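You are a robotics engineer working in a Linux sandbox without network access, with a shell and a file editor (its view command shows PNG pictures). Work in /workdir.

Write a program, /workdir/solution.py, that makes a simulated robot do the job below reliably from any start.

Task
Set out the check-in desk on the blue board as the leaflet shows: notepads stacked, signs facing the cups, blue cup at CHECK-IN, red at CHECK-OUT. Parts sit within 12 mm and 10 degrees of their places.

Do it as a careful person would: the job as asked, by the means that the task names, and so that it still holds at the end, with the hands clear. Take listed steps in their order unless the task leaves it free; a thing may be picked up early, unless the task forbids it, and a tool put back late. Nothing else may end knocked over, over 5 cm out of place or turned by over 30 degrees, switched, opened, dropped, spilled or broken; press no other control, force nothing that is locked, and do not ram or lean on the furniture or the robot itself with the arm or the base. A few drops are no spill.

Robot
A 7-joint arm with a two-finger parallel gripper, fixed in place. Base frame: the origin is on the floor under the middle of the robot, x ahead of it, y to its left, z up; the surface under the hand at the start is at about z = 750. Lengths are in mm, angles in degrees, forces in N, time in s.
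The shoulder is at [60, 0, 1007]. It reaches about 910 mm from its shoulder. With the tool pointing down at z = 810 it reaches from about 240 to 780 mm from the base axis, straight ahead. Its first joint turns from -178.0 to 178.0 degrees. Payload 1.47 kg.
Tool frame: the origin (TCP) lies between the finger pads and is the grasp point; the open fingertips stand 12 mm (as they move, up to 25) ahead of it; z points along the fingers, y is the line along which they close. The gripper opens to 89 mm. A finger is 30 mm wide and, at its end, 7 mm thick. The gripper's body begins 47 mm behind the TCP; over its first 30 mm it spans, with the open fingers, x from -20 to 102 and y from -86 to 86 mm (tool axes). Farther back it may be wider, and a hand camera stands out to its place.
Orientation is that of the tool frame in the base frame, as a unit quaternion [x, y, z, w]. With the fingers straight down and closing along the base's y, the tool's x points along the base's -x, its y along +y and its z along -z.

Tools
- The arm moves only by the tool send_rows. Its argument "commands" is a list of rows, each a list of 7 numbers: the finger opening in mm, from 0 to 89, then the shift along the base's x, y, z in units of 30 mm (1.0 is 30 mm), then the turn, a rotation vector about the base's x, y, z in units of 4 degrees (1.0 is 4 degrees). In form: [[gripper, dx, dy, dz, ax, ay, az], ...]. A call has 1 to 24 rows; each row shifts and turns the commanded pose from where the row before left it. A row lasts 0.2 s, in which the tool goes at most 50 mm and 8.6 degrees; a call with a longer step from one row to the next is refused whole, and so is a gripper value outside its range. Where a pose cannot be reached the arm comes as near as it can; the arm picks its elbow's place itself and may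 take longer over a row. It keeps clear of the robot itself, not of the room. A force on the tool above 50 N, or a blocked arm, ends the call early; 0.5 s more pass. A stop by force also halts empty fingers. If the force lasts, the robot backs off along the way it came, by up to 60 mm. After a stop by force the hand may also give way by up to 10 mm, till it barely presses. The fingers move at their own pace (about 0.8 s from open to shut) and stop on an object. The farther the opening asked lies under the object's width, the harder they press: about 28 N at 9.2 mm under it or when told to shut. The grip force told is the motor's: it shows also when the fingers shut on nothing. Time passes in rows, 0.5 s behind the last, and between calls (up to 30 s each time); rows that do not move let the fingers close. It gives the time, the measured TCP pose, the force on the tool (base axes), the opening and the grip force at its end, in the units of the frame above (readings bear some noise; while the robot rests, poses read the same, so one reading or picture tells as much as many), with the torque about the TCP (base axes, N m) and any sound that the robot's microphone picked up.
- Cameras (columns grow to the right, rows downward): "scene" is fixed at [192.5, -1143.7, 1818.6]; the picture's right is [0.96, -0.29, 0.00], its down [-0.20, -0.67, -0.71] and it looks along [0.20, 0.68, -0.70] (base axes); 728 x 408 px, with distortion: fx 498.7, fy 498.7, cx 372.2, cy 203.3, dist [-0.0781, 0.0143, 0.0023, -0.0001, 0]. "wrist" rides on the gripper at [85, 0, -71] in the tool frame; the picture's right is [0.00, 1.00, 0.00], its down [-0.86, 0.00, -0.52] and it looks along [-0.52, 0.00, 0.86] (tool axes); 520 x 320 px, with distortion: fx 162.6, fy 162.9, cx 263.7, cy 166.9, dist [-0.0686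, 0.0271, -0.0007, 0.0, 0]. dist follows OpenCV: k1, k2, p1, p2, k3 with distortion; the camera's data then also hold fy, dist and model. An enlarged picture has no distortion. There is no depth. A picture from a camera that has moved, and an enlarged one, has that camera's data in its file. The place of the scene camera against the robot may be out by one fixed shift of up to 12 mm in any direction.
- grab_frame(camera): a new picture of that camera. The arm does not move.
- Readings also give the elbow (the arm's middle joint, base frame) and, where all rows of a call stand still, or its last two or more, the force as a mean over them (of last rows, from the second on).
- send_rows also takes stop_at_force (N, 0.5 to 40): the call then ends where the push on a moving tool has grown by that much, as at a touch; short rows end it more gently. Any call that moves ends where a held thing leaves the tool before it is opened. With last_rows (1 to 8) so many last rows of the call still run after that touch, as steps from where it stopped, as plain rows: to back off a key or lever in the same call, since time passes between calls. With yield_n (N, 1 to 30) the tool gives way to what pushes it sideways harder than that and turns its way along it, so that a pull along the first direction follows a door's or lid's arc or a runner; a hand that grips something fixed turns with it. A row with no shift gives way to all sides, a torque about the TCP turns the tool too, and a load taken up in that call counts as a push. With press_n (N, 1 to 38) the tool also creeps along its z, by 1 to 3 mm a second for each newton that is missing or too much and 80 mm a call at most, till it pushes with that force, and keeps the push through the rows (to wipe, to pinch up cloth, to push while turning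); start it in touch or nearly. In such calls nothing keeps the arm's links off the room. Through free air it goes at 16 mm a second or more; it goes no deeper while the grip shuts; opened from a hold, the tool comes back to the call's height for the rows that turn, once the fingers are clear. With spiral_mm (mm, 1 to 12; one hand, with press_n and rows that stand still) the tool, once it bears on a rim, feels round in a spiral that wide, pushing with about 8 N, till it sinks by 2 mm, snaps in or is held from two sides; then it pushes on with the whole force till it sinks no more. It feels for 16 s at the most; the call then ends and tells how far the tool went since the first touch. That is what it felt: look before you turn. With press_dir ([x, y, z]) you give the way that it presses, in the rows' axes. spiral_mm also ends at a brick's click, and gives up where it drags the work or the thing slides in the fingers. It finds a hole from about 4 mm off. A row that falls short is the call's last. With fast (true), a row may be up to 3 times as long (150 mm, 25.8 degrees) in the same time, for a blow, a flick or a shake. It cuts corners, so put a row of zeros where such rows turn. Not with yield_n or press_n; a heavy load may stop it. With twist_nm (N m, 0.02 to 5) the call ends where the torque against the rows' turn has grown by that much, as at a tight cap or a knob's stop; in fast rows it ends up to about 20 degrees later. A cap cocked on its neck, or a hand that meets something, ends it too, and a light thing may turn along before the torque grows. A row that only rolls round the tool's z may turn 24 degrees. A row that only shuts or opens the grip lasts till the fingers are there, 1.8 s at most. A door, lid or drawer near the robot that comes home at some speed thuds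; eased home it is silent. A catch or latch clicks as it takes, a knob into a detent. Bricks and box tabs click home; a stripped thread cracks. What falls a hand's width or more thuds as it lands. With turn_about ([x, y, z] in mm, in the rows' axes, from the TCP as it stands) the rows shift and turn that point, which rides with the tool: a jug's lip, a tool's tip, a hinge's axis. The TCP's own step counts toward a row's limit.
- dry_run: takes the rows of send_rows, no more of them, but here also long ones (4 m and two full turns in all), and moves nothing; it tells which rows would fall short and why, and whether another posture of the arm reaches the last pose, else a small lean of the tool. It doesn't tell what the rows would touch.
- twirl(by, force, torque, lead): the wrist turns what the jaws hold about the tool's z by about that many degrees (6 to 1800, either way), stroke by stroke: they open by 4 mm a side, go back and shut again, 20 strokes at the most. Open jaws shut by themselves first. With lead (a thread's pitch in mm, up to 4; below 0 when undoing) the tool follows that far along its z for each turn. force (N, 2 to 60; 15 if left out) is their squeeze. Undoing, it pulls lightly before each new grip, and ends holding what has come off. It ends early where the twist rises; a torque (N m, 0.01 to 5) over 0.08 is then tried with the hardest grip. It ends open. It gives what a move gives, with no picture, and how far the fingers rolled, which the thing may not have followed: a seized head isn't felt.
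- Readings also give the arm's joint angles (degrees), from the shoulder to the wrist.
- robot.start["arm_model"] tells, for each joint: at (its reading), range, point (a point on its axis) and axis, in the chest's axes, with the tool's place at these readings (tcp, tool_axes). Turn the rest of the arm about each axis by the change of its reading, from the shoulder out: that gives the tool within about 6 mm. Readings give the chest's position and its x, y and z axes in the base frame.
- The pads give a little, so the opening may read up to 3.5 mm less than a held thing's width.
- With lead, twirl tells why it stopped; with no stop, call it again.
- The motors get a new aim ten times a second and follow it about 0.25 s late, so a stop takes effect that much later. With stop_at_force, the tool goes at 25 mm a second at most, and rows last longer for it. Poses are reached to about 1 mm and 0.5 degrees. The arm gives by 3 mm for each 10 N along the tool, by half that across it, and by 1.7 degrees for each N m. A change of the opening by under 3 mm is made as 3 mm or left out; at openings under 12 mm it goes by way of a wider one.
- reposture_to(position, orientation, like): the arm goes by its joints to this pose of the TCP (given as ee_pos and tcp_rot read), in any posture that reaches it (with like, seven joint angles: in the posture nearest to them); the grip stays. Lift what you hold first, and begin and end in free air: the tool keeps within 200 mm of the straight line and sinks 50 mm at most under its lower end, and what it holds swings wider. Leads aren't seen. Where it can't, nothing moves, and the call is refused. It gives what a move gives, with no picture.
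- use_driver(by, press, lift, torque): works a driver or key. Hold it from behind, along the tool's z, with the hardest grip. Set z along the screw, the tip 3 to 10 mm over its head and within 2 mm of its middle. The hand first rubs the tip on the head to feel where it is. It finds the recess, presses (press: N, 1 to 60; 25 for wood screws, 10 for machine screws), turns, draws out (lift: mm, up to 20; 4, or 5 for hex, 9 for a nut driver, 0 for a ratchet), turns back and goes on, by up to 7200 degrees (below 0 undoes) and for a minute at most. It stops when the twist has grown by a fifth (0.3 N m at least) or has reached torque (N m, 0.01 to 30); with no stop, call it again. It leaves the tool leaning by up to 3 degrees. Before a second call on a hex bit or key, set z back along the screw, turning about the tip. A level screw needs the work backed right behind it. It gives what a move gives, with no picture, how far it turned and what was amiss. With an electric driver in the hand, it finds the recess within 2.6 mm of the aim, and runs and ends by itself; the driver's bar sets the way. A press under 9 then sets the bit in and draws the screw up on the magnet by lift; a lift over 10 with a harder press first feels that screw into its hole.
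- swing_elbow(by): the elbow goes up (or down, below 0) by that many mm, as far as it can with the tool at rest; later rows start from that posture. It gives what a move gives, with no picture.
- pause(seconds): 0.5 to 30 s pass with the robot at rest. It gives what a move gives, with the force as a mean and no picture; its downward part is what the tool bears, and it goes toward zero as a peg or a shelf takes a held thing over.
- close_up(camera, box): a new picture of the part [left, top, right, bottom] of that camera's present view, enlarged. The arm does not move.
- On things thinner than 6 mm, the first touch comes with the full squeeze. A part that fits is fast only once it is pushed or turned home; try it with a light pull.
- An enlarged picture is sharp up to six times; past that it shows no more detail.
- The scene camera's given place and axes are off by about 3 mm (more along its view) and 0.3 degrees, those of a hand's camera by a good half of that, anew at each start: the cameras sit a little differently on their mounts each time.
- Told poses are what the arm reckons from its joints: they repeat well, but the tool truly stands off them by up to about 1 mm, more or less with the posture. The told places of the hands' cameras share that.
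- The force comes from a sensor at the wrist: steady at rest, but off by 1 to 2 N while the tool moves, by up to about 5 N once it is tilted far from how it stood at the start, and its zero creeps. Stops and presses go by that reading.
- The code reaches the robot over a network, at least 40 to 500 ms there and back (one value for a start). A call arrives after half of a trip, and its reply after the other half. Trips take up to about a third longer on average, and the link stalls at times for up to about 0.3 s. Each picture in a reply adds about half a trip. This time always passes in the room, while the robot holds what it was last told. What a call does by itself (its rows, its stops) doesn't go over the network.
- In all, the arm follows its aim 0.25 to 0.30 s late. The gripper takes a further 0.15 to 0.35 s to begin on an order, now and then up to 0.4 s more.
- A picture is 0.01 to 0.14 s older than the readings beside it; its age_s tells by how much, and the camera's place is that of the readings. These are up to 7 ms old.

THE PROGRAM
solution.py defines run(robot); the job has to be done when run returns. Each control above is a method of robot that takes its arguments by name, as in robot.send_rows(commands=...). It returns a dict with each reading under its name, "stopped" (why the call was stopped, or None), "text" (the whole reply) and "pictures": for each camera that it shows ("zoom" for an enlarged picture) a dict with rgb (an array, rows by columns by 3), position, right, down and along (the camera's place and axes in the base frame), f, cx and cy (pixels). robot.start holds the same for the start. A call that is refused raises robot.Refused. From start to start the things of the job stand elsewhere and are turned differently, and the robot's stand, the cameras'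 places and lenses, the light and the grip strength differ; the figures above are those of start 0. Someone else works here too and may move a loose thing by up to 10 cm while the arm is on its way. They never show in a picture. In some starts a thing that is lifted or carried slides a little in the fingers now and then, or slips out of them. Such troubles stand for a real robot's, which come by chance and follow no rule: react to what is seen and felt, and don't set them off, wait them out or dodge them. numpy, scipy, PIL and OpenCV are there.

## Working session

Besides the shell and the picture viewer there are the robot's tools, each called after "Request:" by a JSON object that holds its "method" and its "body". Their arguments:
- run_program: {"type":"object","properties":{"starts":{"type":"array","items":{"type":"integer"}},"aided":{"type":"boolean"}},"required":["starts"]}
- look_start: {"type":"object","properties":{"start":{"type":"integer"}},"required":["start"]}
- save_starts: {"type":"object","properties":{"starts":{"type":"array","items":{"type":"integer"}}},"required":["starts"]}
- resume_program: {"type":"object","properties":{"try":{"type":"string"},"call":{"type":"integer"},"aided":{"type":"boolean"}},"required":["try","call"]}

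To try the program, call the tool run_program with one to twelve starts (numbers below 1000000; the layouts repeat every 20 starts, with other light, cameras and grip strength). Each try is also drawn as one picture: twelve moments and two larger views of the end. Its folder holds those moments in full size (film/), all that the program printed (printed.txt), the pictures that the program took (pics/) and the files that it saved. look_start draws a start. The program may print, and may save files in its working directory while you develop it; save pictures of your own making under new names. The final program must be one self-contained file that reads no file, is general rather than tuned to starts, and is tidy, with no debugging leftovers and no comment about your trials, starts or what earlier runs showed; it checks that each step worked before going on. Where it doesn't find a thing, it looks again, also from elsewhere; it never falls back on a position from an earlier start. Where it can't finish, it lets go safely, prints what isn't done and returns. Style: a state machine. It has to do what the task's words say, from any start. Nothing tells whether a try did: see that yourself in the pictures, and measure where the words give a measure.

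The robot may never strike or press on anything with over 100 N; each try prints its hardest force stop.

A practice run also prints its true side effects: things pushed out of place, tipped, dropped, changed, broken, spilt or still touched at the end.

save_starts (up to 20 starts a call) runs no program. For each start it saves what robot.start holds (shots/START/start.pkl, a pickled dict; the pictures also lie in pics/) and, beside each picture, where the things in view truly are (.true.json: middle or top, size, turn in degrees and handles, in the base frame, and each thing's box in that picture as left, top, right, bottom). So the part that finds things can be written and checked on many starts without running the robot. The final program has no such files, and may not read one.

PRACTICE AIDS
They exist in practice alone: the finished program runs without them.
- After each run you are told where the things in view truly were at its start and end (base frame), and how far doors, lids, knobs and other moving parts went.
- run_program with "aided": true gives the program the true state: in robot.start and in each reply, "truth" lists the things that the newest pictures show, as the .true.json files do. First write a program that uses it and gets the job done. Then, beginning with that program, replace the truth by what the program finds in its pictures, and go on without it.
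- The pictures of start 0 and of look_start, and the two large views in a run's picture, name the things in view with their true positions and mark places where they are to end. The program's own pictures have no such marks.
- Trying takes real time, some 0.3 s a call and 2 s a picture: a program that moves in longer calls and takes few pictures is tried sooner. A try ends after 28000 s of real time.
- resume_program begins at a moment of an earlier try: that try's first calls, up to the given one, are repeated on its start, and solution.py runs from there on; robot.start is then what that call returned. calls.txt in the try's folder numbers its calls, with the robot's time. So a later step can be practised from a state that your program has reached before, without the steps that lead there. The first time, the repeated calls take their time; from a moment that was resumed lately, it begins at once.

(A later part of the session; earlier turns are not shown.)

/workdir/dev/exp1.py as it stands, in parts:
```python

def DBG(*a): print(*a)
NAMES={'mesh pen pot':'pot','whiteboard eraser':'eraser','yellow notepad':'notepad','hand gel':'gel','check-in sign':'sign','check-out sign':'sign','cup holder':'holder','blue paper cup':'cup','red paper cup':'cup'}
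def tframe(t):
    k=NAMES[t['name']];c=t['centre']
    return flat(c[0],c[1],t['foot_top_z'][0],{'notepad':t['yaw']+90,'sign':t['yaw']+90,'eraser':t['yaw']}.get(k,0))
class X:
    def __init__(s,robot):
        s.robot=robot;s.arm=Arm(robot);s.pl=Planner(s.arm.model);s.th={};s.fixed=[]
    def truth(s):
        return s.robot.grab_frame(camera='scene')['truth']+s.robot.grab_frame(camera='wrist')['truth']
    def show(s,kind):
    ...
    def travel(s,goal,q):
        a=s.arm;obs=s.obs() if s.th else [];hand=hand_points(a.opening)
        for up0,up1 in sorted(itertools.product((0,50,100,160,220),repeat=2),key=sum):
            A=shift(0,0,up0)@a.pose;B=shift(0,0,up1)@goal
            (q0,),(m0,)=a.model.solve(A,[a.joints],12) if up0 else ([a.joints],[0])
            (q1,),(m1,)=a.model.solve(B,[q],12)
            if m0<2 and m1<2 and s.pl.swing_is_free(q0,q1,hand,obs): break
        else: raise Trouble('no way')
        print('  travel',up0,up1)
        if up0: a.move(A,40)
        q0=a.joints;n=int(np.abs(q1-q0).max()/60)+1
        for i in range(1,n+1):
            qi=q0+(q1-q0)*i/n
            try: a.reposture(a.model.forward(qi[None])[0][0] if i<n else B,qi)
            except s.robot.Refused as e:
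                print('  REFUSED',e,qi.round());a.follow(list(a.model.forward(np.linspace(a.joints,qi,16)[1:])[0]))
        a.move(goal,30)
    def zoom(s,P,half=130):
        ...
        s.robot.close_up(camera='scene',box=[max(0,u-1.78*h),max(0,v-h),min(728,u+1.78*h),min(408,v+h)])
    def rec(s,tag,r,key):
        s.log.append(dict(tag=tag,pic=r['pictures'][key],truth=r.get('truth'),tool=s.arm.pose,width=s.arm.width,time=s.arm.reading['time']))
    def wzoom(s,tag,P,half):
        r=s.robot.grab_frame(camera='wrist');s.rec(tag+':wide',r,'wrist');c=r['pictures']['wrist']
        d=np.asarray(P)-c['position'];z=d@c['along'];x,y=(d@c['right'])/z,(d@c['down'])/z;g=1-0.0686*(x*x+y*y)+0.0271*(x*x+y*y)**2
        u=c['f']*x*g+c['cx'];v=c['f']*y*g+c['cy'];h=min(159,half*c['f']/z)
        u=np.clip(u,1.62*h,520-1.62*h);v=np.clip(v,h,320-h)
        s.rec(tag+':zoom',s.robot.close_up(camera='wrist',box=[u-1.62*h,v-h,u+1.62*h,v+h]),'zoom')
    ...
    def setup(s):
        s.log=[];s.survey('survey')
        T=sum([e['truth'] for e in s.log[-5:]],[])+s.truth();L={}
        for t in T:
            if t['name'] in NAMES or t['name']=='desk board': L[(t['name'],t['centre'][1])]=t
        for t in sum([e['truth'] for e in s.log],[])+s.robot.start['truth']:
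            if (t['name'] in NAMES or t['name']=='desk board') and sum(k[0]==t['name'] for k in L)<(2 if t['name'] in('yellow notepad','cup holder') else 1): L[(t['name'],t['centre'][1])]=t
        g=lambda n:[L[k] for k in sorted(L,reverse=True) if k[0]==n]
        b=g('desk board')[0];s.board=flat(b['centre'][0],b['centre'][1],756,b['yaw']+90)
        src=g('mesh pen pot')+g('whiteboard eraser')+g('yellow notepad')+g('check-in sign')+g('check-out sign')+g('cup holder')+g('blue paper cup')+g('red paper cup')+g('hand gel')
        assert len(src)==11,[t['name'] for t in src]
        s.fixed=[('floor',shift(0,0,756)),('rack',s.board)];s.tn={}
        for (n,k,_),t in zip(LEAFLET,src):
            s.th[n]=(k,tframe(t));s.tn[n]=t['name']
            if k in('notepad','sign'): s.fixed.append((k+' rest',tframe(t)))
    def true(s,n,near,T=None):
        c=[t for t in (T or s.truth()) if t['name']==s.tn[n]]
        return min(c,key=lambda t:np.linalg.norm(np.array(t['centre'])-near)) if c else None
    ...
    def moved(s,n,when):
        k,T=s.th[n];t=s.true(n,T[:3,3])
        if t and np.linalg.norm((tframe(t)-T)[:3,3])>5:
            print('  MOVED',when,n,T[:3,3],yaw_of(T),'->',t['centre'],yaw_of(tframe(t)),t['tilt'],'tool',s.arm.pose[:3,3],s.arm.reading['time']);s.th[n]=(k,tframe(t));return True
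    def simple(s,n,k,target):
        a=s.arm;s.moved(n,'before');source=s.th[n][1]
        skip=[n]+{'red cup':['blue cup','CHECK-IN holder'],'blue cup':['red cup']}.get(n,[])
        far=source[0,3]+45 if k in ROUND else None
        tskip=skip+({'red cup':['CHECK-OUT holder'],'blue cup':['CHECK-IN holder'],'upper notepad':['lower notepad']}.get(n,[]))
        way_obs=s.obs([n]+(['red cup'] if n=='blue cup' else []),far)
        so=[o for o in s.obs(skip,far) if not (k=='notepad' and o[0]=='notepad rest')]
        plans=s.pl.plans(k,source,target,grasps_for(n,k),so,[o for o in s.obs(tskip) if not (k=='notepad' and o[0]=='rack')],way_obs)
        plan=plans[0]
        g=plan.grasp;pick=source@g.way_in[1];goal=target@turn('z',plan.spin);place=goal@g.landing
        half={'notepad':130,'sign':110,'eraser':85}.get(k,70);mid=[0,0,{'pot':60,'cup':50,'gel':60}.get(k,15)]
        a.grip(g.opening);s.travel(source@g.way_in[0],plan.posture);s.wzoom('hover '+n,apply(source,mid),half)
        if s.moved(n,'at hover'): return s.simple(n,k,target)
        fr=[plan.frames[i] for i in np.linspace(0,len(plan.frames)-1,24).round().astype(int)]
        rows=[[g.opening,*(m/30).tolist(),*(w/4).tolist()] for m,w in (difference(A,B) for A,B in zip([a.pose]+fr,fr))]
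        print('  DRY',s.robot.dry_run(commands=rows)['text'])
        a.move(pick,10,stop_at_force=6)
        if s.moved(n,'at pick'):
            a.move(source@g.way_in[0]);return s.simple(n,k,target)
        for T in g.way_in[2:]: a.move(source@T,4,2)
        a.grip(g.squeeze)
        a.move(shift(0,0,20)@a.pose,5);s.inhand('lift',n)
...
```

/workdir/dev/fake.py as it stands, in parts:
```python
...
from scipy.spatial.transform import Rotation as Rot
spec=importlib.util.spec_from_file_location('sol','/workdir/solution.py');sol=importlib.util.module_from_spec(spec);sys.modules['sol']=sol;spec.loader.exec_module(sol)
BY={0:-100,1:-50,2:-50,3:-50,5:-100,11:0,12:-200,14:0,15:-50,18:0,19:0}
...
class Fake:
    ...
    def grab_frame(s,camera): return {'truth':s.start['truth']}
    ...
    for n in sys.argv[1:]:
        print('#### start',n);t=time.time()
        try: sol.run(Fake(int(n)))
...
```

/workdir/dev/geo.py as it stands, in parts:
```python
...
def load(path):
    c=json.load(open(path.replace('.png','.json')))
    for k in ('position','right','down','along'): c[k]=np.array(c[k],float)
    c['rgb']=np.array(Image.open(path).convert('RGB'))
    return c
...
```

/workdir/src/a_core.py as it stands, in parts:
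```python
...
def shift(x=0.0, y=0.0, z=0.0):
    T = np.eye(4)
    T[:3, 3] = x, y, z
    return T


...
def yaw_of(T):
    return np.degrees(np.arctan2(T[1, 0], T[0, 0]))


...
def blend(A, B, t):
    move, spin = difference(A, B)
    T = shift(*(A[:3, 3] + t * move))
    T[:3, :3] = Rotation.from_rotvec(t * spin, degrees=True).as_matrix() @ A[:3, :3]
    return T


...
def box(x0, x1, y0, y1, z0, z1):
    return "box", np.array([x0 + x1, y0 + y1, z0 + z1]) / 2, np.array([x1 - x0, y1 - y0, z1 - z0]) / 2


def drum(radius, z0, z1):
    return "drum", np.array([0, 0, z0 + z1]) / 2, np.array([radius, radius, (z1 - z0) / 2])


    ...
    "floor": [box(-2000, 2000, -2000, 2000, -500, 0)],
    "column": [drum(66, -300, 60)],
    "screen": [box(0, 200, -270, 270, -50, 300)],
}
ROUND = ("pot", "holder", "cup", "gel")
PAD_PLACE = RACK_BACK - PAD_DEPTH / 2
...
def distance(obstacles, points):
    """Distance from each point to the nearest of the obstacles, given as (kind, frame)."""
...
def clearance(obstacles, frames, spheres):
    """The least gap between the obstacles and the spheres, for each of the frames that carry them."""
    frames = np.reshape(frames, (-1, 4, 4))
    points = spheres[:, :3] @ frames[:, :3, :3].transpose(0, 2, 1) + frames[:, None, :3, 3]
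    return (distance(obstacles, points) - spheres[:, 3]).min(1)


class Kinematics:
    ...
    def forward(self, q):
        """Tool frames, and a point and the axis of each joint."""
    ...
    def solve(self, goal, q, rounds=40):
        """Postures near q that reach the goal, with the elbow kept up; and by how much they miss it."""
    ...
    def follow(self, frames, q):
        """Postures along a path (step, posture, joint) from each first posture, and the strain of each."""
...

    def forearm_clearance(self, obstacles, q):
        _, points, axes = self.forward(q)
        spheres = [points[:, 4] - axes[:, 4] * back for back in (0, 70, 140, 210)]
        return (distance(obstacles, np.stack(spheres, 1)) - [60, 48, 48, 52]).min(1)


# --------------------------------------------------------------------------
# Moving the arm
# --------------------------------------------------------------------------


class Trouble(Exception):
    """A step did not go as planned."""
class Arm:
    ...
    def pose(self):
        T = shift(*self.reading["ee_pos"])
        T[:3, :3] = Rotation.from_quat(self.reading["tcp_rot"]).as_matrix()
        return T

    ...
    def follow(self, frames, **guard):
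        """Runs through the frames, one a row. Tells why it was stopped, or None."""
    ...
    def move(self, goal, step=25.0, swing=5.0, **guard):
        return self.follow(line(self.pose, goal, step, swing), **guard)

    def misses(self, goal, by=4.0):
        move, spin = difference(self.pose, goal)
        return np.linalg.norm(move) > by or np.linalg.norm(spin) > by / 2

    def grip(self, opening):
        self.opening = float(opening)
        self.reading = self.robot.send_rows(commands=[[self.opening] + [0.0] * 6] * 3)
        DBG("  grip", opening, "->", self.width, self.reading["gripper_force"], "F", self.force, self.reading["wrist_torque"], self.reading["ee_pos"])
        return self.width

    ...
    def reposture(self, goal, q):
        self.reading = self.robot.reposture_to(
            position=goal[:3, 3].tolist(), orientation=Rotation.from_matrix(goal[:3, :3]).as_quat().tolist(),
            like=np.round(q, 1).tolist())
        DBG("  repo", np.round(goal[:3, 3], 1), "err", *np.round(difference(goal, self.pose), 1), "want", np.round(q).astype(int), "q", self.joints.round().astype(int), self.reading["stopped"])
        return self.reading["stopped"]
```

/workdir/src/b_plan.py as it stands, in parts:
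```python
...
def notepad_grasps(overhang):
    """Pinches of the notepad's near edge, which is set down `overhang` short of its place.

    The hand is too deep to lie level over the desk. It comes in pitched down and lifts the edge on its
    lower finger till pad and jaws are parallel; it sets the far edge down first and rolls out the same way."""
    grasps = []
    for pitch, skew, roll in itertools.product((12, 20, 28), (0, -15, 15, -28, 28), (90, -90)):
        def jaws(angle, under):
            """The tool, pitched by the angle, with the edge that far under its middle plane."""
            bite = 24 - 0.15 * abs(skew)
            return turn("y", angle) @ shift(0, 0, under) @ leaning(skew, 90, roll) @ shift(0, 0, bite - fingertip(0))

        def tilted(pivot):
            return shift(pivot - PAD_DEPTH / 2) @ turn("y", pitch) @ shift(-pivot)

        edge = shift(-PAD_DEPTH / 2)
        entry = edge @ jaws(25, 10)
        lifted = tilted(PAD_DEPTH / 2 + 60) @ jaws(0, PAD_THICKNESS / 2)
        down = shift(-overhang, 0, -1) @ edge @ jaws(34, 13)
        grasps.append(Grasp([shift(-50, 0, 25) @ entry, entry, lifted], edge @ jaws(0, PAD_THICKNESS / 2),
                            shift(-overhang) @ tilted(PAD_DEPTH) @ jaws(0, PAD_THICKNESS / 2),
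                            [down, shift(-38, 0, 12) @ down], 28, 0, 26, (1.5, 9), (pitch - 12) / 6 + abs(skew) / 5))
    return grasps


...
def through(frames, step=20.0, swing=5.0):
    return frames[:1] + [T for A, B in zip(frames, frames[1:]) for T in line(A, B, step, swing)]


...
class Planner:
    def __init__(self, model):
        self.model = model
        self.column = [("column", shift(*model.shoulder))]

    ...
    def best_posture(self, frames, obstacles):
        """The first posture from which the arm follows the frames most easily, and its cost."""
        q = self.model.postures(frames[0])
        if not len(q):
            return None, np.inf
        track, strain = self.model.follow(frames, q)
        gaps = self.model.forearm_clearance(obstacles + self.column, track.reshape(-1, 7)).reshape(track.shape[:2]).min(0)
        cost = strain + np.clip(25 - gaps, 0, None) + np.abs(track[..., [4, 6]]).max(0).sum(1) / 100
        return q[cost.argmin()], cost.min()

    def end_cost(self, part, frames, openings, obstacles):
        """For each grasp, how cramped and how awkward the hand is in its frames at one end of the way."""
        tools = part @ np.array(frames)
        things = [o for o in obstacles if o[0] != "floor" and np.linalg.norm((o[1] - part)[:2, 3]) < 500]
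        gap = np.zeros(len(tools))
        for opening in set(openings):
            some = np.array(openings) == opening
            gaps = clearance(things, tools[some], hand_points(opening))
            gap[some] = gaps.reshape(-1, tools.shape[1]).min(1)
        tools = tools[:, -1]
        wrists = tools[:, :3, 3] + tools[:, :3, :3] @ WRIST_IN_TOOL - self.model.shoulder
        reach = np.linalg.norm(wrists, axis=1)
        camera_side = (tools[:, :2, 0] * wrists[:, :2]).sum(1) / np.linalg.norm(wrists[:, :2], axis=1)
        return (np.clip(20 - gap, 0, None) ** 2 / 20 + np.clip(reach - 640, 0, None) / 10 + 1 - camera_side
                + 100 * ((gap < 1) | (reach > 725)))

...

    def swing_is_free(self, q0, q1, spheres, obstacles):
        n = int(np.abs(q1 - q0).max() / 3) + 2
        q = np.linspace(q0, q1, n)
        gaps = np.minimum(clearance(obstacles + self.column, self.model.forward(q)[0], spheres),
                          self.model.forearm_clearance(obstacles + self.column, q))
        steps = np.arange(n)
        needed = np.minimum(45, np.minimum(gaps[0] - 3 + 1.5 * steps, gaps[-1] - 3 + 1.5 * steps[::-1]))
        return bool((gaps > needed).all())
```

View /workdir/dev/m.png

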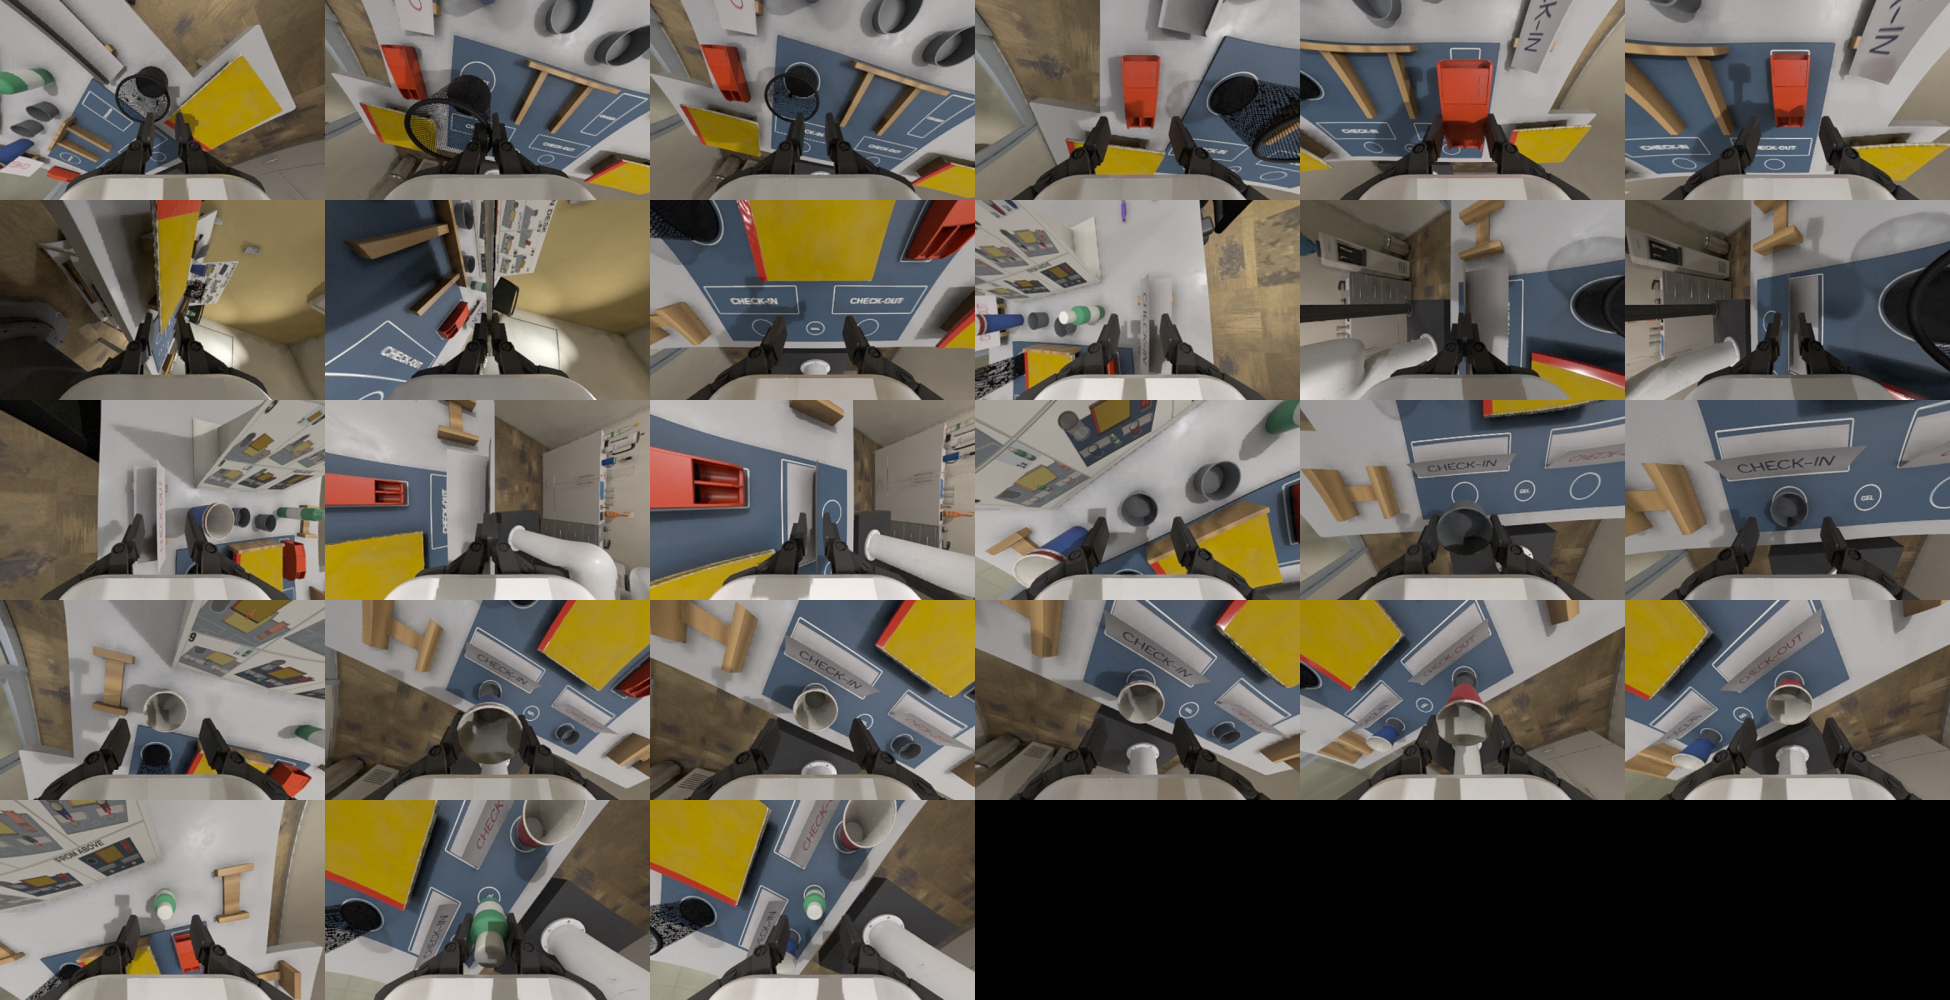

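```bash
cd /workdir && python3 - <<'E'
s=open('src/a_core.py').read()
s=s.replace('''    "column": [drum(66, -300, 60)],
''','''    "robot": [(shape, middle + offset, half) for offset, (shape, middle, half) in (
        ((60, 0, 0), drum(66, 700, 1067)), ((-105, 178, 0), drum(30, 700, 1600)),
        ((0, 0, 0), box(-140, 160, -125, 235, 600, 742)))],
''')
s=s.replace('''        spheres = [points[:, 4] - axes[:, 4] * back for back in (0, 70, 140, 210)]
        return (distance(obstacles, np.stack(spheres, 1)) - [60, 48, 48, 52]).min(1)''','''        spheres = [points[:, 4] - axes[:, 4] * back for back in (0, 70, 140, 210)] + [points[:, 3], points[:, 2]]
        return (distance(obstacles, np.stack(spheres, 1)) - [60, 48, 48, 52, 58, 30]).min(1)''')
open('src/a_core.py','w').write(s)
s=open('src/b_plan.py').read()
s=s.replace('self.column = [("column", shift(*model.shoulder))]','self.column = [("robot", np.eye(4))]')
s=s.replace('''        things = [o for o in obstacles if o[0] != "floor" and np.linalg.norm((o[1] - part)[:2, 3]) < 500]''','''        things = self.column + [o for o in obstacles if o[0] != "floor" and np.linalg.norm((o[1] - part)[:2, 3]) < 500]''')
s=s.replace("(0, -15, 15, -28, 28), (90, -90)","(0, -15, 15, -28, 28, -38, 38), (90, -90)")
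s=s.replace("cost = strain + np.clip(25 - gaps, 0, None) +","cost = strain + np.clip(25 - gaps, 0, None) + 100 * (gaps < 3) +")
open('src/b_plan.py','w').write(s)
s=open('dev/exp1.py').read()
s=s.replace("""    def rec(s,tag,r,key):
""","""    def watch(s,T,when):
        for n,(k,F) in s.th.items():
            if n==s.cur or n in s.told or (n=='red cup' and s.cur=='blue cup'): continue
            c=[t for t in T if t['name']==s.tn[n] and all(np.linalg.norm((tframe(t)-G)[:2,3])>8 for m,(_,G) in s.th.items() if s.tn[m]==s.tn[n]) and np.linalg.norm((tframe(t)-F)[:2,3])<130 and s.tn.get(s.cur)!=t['name']]
            if c: print('  WATCH',when,n,F[:3,3],yaw_of(F),'->',c[0]['centre'],yaw_of(tframe(c[0])),c[0]['tilt'],'tool',s.arm.pose[:3,3],s.arm.reading['time'],'cur',s.cur);s.told.add(n)
    def rec(s,tag,r,key):
        if FAKE: return
""")
s=s.replace("""    def wzoom(s,tag,P,half):
""","""    def wzoom(s,tag,P,half):
        if FAKE: return
        if tag[:4] in('hove','held'): s.rec(tag+':scene',s.robot.grab_frame(camera='scene'),'scene')
""")
s=s.replace("def DBG(*a): print(*a)","def DBG(*a): print(*a)\nFAKE=False")
s=s.replace("s.th={};s.fixed=[]","s.th={};s.fixed=[];s.cur=None;s.told=set()")
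s=s.replace("""        return s.robot.grab_frame(camera='scene')['truth']+s.robot.grab_frame(camera='wrist')['truth']""","""        T=s.robot.grab_frame(camera='scene')['truth']+s.robot.grab_frame(camera='wrist')['truth'];s.watch(T,'');return T""")
s=s.replace("a=s.arm;s.moved(n,'before')","a=s.arm;s.cur=n;s.moved(n,'before')")
s=s.replace("for t in sum([e['truth'] for e in s.log],[])+s.robot.start['truth']","for t in sum([e['truth'] for e in s.log],[])+s.robot.start['truth']")
s=s.replace("        a.grip(g.opening);s.travel(source@g.way_in[0],plan.posture);s.wzoom","        a.grip(g.opening);s.travel(source@g.way_in[0],plan.posture)\n        if a.misses(source@g.way_in[0]): raise Trouble('not at hover')\n        s.wzoom")
open('dev/exp1.py','w').write(s)
s=open('dev/fake.py').read()
s=s.replace("spec.loader.exec_module(sol)","spec.loader.exec_module(sol);sol.FAKE=True")
open('dev/fake.py','w').write(s)
E
cat src/a_core.py src/b_plan.py dev/exp1.py > solution.py
cd dev; grep -h -A0 "desk board" -r ../shots/*/pics/*.true.json | head -0; python3 - <<'E'
import json
for s in range(20):
    T=[t for c in ('scene','wrist') for t in json.load(open(f'/workdir/shots/{s}/pics/000_{c}.true.json'))['things']]
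    print(s,[t['centre'][1] for t in T if t['name']=='desk board'][:1],[ (t['centre'][:2],t['yaw']) for t in T[:12] if t['name']=='yellow notepad'][:2])
E
(python3 fake.py 12 0 1 2 3 4 5 6 7 8 > f1.txt &  python3 fake.py 9 10 11 13 14 15 16 17 18 19 > f2.txt; wait); cat f1.txt f2.txt | grep -E "####|Error|Trouble|MISS|plans" | sed -E 's/  plans ([0-9]+) \[\(([0-9.]+),.*/\2/' | tr '\n' ' ' | sed 's/#### start/\n/g'
```

```text
0 [] [([321.0, 317.0], -95.0), ([335.0, -530.0], -93.0)]
1 [] [([330.0, 396.0], -87.0), ([335.0, -475.0], -108.0)]
2 [-50.0] [([330.0, 390.0], -88.0), ([328.0, -465.0], -85.0)]
3 [-50.0] [([336.0, 363.0], -85.0), ([324.0, -467.0], -97.0)]
4 [-100.0] [([321.0, 322.0], -80.0), ([334.0, -516.0], -85.0)]
5 [] [([336.0, 346.0], -92.0), ([343.0, -504.0], -96.0)]
6 [-100.0] [([325.0, 293.0], -90.0), ([326.0, -509.0], -80.0)]
7 [-100.0] [([338.0, 297.0], -90.0), ([337.0, -525.0], -113.0)]
8 [-100.0] [([329.0, 347.0], -93.0), ([348.0, -519.0], -82.0)]
9 [-100.0] [([335.0, 323.0], -82.0), ([324.0, -528.0], -81.0)]
10 [-100.0] [([327.0, 338.0], -89.0), ([366.0, -539.0], -93.0)]
11 [0.0] [([350.0, 400.0], -88.0), ([320.0, -447.0], -96.0)]
12 [-200.0] [([340.0, 229.0], -87.0), ([342.0, -604.0], -88.0)]
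13 [-100.0] [([327.0, 309.0], -79.0), ([340.0, -535.0], -89.0)]
14 [0.0] [([323.0, 401.0], -87.0), ([357.0, -417.0], -92.0)]
15 [-50.0] [([340.0, 378.0], -83.0), ([335.0, -455.0], -87.0)]
16 [-100.0] [([321.0, 313.0], -93.0), ([334.0, -505.0], -92.0)]
17 [-100.0] [([325.0, 327.0], -94.0), ([331.0, -529.0], -77.0)]
18 [0.0] [([343.0, 427.0], -93.0), ([322.0, -445.0], -75.0)]
19 [0.0] [([331.0, 400.0], -90.0), ([362.0, -441.0], -85.0)]

 12 1.8 0.6 16.6 2.3 50.0 5.3 11.5 5.6 5.6 4.2 7.9 #### took 17.719674348831177 
 0 0.2 0.6 10.4 4.4 23.7 8.1 2.1 2.0 2.2 2.4 7.0 #### took 13.847240924835205 
 1 0.1 0.8 9.3 5.3 14.1 9.5 6.4 5.2 5.6 5.3 2.7 #### took 13.659338235855103 
 2 0.1 0.6 9.4 6.0 12.9 9.3 1.4 1.8 4.7 4.2 5.0 #### took 13.162609338760376 
 3 0.1 0.8 9.3 6.6 10.2 11.0 0.7 1.9 5.2 4.0 12.4 #### took 14.250738620758057 
 4 0.2 0.8 10.4 4.4 18.6 8.6 4.4 4.6 4.3 3.4 7.8 #### took 15.073462963104248 
 5 0.1 0.5 10.3 4.4 14.3 9.2 1.7 3.0 4.7 5.3 6.3 #### took 14.165990829467773 
 6 0.2 0.5 10.3 4.5 16.5 8.1 4.4 2.6 1.9 2.2 6.3 #### took 13.865321397781372 
 7 0.5 0.8 10.5 3.9 16.6 8.1 27.8 2.0 4.1 4.0 6.6 #### took 17.630871534347534 
 8     else: raise Trouble('no way') sol.Trouble: no way #### took 0.20699095726013184 
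 9 0.2 0.7 9.7 4.5 15.2 8.1 3.3 2.1 2.8 3.0 5.7 #### took 16.485825300216675 
 10 0.2 0.6 10.4 4.5 13.1 7.2 22.9 4.2 4.3 3.6 6.6 #### took 20.01400661468506 
 11 0.1 0.7 7.0 7.8 11.1 11.5 1.5 3.7 3.3 5.5 5.1 #### took 12.103345394134521 
 13     else: raise Trouble('no way') sol.Trouble: no way #### took 0.22200345993041992 
 14 0.1 0.7 7.0 8.4 10.8 11.2 3.6 3.7 3.0 4.5 5.4 #### took 12.091230154037476 
 15     else: raise Trouble('no way') sol.Trouble: no way #### took 0.22407841682434082 
 16     else: raise Trouble('no way') sol.Trouble: no way #### took 0.21463942527770996 
 17 0.4 0.5 10.3 4.5 16.8 6.9 9.1 2.7 1.8 2.0 6.6 #### took 14.55325436592102 
 18 0.1 0.5 7.0 8.3 8.3 12.4 4.6 8.5 4.6 15.2 5.3 #### took 17.24796462059021 
 19     else: raise Trouble('no way') sol.Trouble: no way #### took 0.22321510314941406 
```

```bash
cd /workdir && python3 - <<'E'
s=open('src/b_plan.py').read()
a=s.index("    def swing_is_free")
s=s[:a]+'''    def swing_is_free(self, q0, q1, spheres, obstacles):
        """Whether the arm stays clear when its joints go evenly from one posture to the other."""
        q = np.linspace(q0, q1, int(np.abs(q1 - q0).max() / 3) + 2)
        tools, steps = self.model.forward(q)[0], np.arange(len(q))
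        for things, margin in ((obstacles, 45), (self.column, 15)):
            gaps = np.minimum(clearance(things, tools, spheres), self.model.forearm_clearance(things, q))
            needed = np.minimum(margin, np.minimum(gaps[0] - 3 + 1.5 * steps, gaps[-1] - 3 + 1.5 * steps[::-1]))
            if (gaps < needed).any():
                return False
        return True

    def route(self, start, q0, goal, q1, spheres, obstacles):
        """How far to rise before and to sink after a swing, and the postures that the swing goes through."""
        rises = (0, 50, 100, 160, 220)
        ends = []
        for T, q in ((start, q0), (goal, q1)):
            raised = [(0, q)]
            for rise in rises[1:]:
                (q,), (miss,) = self.model.solve(shift(0, 0, rise) @ T, [q], 12)
                if miss > 2 or self.model.forearm_clearance(self.column, q[None])[0] < 5:
                    break
                raised.append((rise, q))
            ends.append(raised)
        pairs = sorted(itertools.product(*ends), key=lambda pair: pair[0][0] + pair[1][0])
        for share in (None, 0.5, 0.0, 1.0):
            for (up, first), (down, last) in pairs:
                postures = [first, last]
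                if share is not None:
                    between = first + share * (last - first)
                    bearing = np.clip(self.model.bearing(blend(start, goal, share)[:3, 3]), -70, 70)
                    postures.insert(1, np.array([bearing, -10, 0, 110, between[4] / 2, 60, between[6]]))
                if all(self.swing_is_free(a, b, spheres, obstacles) for a, b in zip(postures, postures[1:])):
                    return up, postures[1:], down
        return None
'''
open('src/b_plan.py','w').write(s)
s=open('dev/exp1.py').read()
a=s.index("        for up0,up1 in sorted");b=s.index("        a.move(goal,30)")
s=s[:a]+'''        r=s.pl.route(a.pose,a.joints,goal,q,hand,obs)
        if r is None: raise Trouble('no way')
        up0,qs,up1=r
        print('  travel',up0,up1,len(qs))
        if up0: a.move(shift(0,0,up0)@a.pose,40)
        for q1 in qs:
          q0=a.joints;n=int(np.abs(q1-q0).max()/60)+1
          for i in range(1,n+1):
            qi=q0+(q1-q0)*i/n
            try: a.reposture(a.model.forward(qi[None])[0][0],qi)
            except s.robot.Refused as e:
                print('  REFUSED',e,qi.round());a.follow(list(a.model.forward(np.linspace(a.joints,qi,16)[1:])[0]))
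            if s.th and 'truth' in a.reading: s.watch(a.reading['truth'],'travel')
'''+s[b:]
open('dev/exp1.py','w').write(s)
E
cat src/a_core.py src/b_plan.py dev/exp1.py > solution.py
cd dev; sed -i 's/^BY=.*/BY={0:-100,1:-50,2:-50,3:-50,5:-100,11:0,12:-200,14:0,15:-50,18:0,19:0}/' fake.py; (python3 fake.py 8 13 15 > f1.txt &  python3 fake.py 16 19 12 > f2.txt; wait); cat f1.txt f2.txt | grep -E "####|Error|Trouble|MISS|plans" | sed -E 's/  plans ([0-9]+) \[\(([0-9.]+),.*/\2/' | tr '\n' ' ' | sed 's/#### start/\n/g'; grep -h travel f1.txt f2.txt | sort | uniq -c | sort -rn | head -20
```

```text
 8 0.5 0.5 10.3 4.5 16.7 7.8 24.0 3.0 4.2 3.6 6.6 #### took 18.77557373046875 
 13 0.4 0.8 9.7 4.4 14.4 8.1 3.9 2.1 2.4 2.6 6.3 #### took 14.203700542449951 
 15 0.1 0.5 9.3 6.0 13.8 8.2 1.1 2.2 4.0 3.9 3.0 #### took 13.835859060287476 
 16 0.5 0.6 10.4 4.4 22.2 8.1 2.0 2.6 3.0 3.0 6.6 #### took 13.749633550643921 
 19 0.1 0.5 7.0 7.8 9.3 12.3 3.8 2.3 5.1   plans 0 []     plan=plans[0] IndexError: list index out of range #### took 13.021062850952148 
 12 1.8 0.6 16.6 2.3 50.0 5.3 11.5 5.6 5.6 4.2 7.9 #### took 17.344632387161255      61   travel 0 0 1
     12   travel 0 100 1
     11   travel 0 0 2
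      9   travel 0 50 1
      7   travel 50 0 1
      6   travel 50 50 1
      6   travel 100 160 1
      3   travel 160 100 1
      2   travel 160 50 1
      1   travel 50 100 1
      1   travel 100 100 1
      1   travel 100 0 1
```

```bash
cd /workdir && python3 - <<'E'
s=open('src/a_core.py').read()
a=s.index("    def forearm_clearance");b=s.index("# ---",a)
s=s[:a]+'''    def forearm_clearance(self, obstacles, q):
        _, points, axes = self.forward(q)
        spheres = [points[:, 4] - axes[:, 4] * back for back in (0, 70, 140, 210)]
        return (distance(obstacles, np.stack(spheres, 1)) - [60, 48, 48, 52]).min(1)

    def elbow_clearance(self, q):
        return (distance(ROBOT, self.forward(q)[1][:, 2:4]) - [30, 58]).min(1)


'''+s[b:]
s=s.replace('ROUND = (','ROBOT = [("robot", np.eye(4))]\nROUND = (')
open('src/a_core.py','w').write(s)
s=open('src/b_plan.py').read()
s=s.replace('        self.column = [("robot", np.eye(4))]\n','').replace('self.column','ROBOT')
s=s.replace('''        gaps = self.model.forearm_clearance(obstacles + ROBOT, track.reshape(-1, 7)).reshape(track.shape[:2]).min(0)
        cost = strain + np.clip(25 - gaps, 0, None) + 100 * (gaps < 3) + np.abs(track[..., [4, 6]]).max(0).sum(1) / 100
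''','''        forearm, elbow = (gaps.reshape(track.shape[:2]).min(0) for gaps in (
            self.model.forearm_clearance(obstacles + ROBOT, track.reshape(-1, 7)), self.model.elbow_clearance(track.reshape(-1, 7))))
        cost = (strain + np.clip(25 - forearm, 0, None) + 100 * (forearm < 3) + np.clip(10 - elbow, 0, None) / 4
                + np.abs(track[..., [4, 6]]).max(0).sum(1) / 100)
''')
s=s.replace('''        for things, margin in ((obstacles, 45), (ROBOT, 15)):
            gaps = np.minimum(clearance(things, tools, spheres), self.model.forearm_clearance(things, q))
''','''        to_things, to_robot = (np.minimum(clearance(things, tools, spheres), self.model.forearm_clearance(things, q))
                               for things in (obstacles, ROBOT))
        for gaps, margin in ((to_things, 45), (to_robot, 15), (self.model.elbow_clearance(q), 8)):
''')
open('src/b_plan.py','w').write(s)
E
cat src/a_core.py src/b_plan.py dev/exp1.py > solution.py
cd dev; (python3 fake.py 8 18  > f1.txt &  python3 fake.py 19 7 > f2.txt; wait); cat f1.txt f2.txt | grep -E "####|Error|Trouble|MISS|plans" | sed -E 's/  plans ([0-9]+) \[\(([0-9.]+),.*/\2/' | tr '\n' ' ' | sed 's/#### start/\n/g'
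```

```text
 8 0.5 0.5 10.3 4.5 16.7 7.8 24.0 3.0 4.2 3.6 6.6 #### took 14.926361322402954 
 18 0.1 0.5 7.0 8.3 8.3 12.4 4.6 4.9 4.6 15.2 5.3 #### took 13.84369707107544 
 19 0.1 0.5 7.0 7.8 9.3 12.3 3.8 2.3 5.1   plans 0 []     plan=plans[0] IndexError: list index out of range #### took 10.322723388671875 
 7 0.5 0.8 10.5 3.9 16.6 8.1 27.8 2.0 4.1 4.0 6.6 #### took 14.47639274597168 
```

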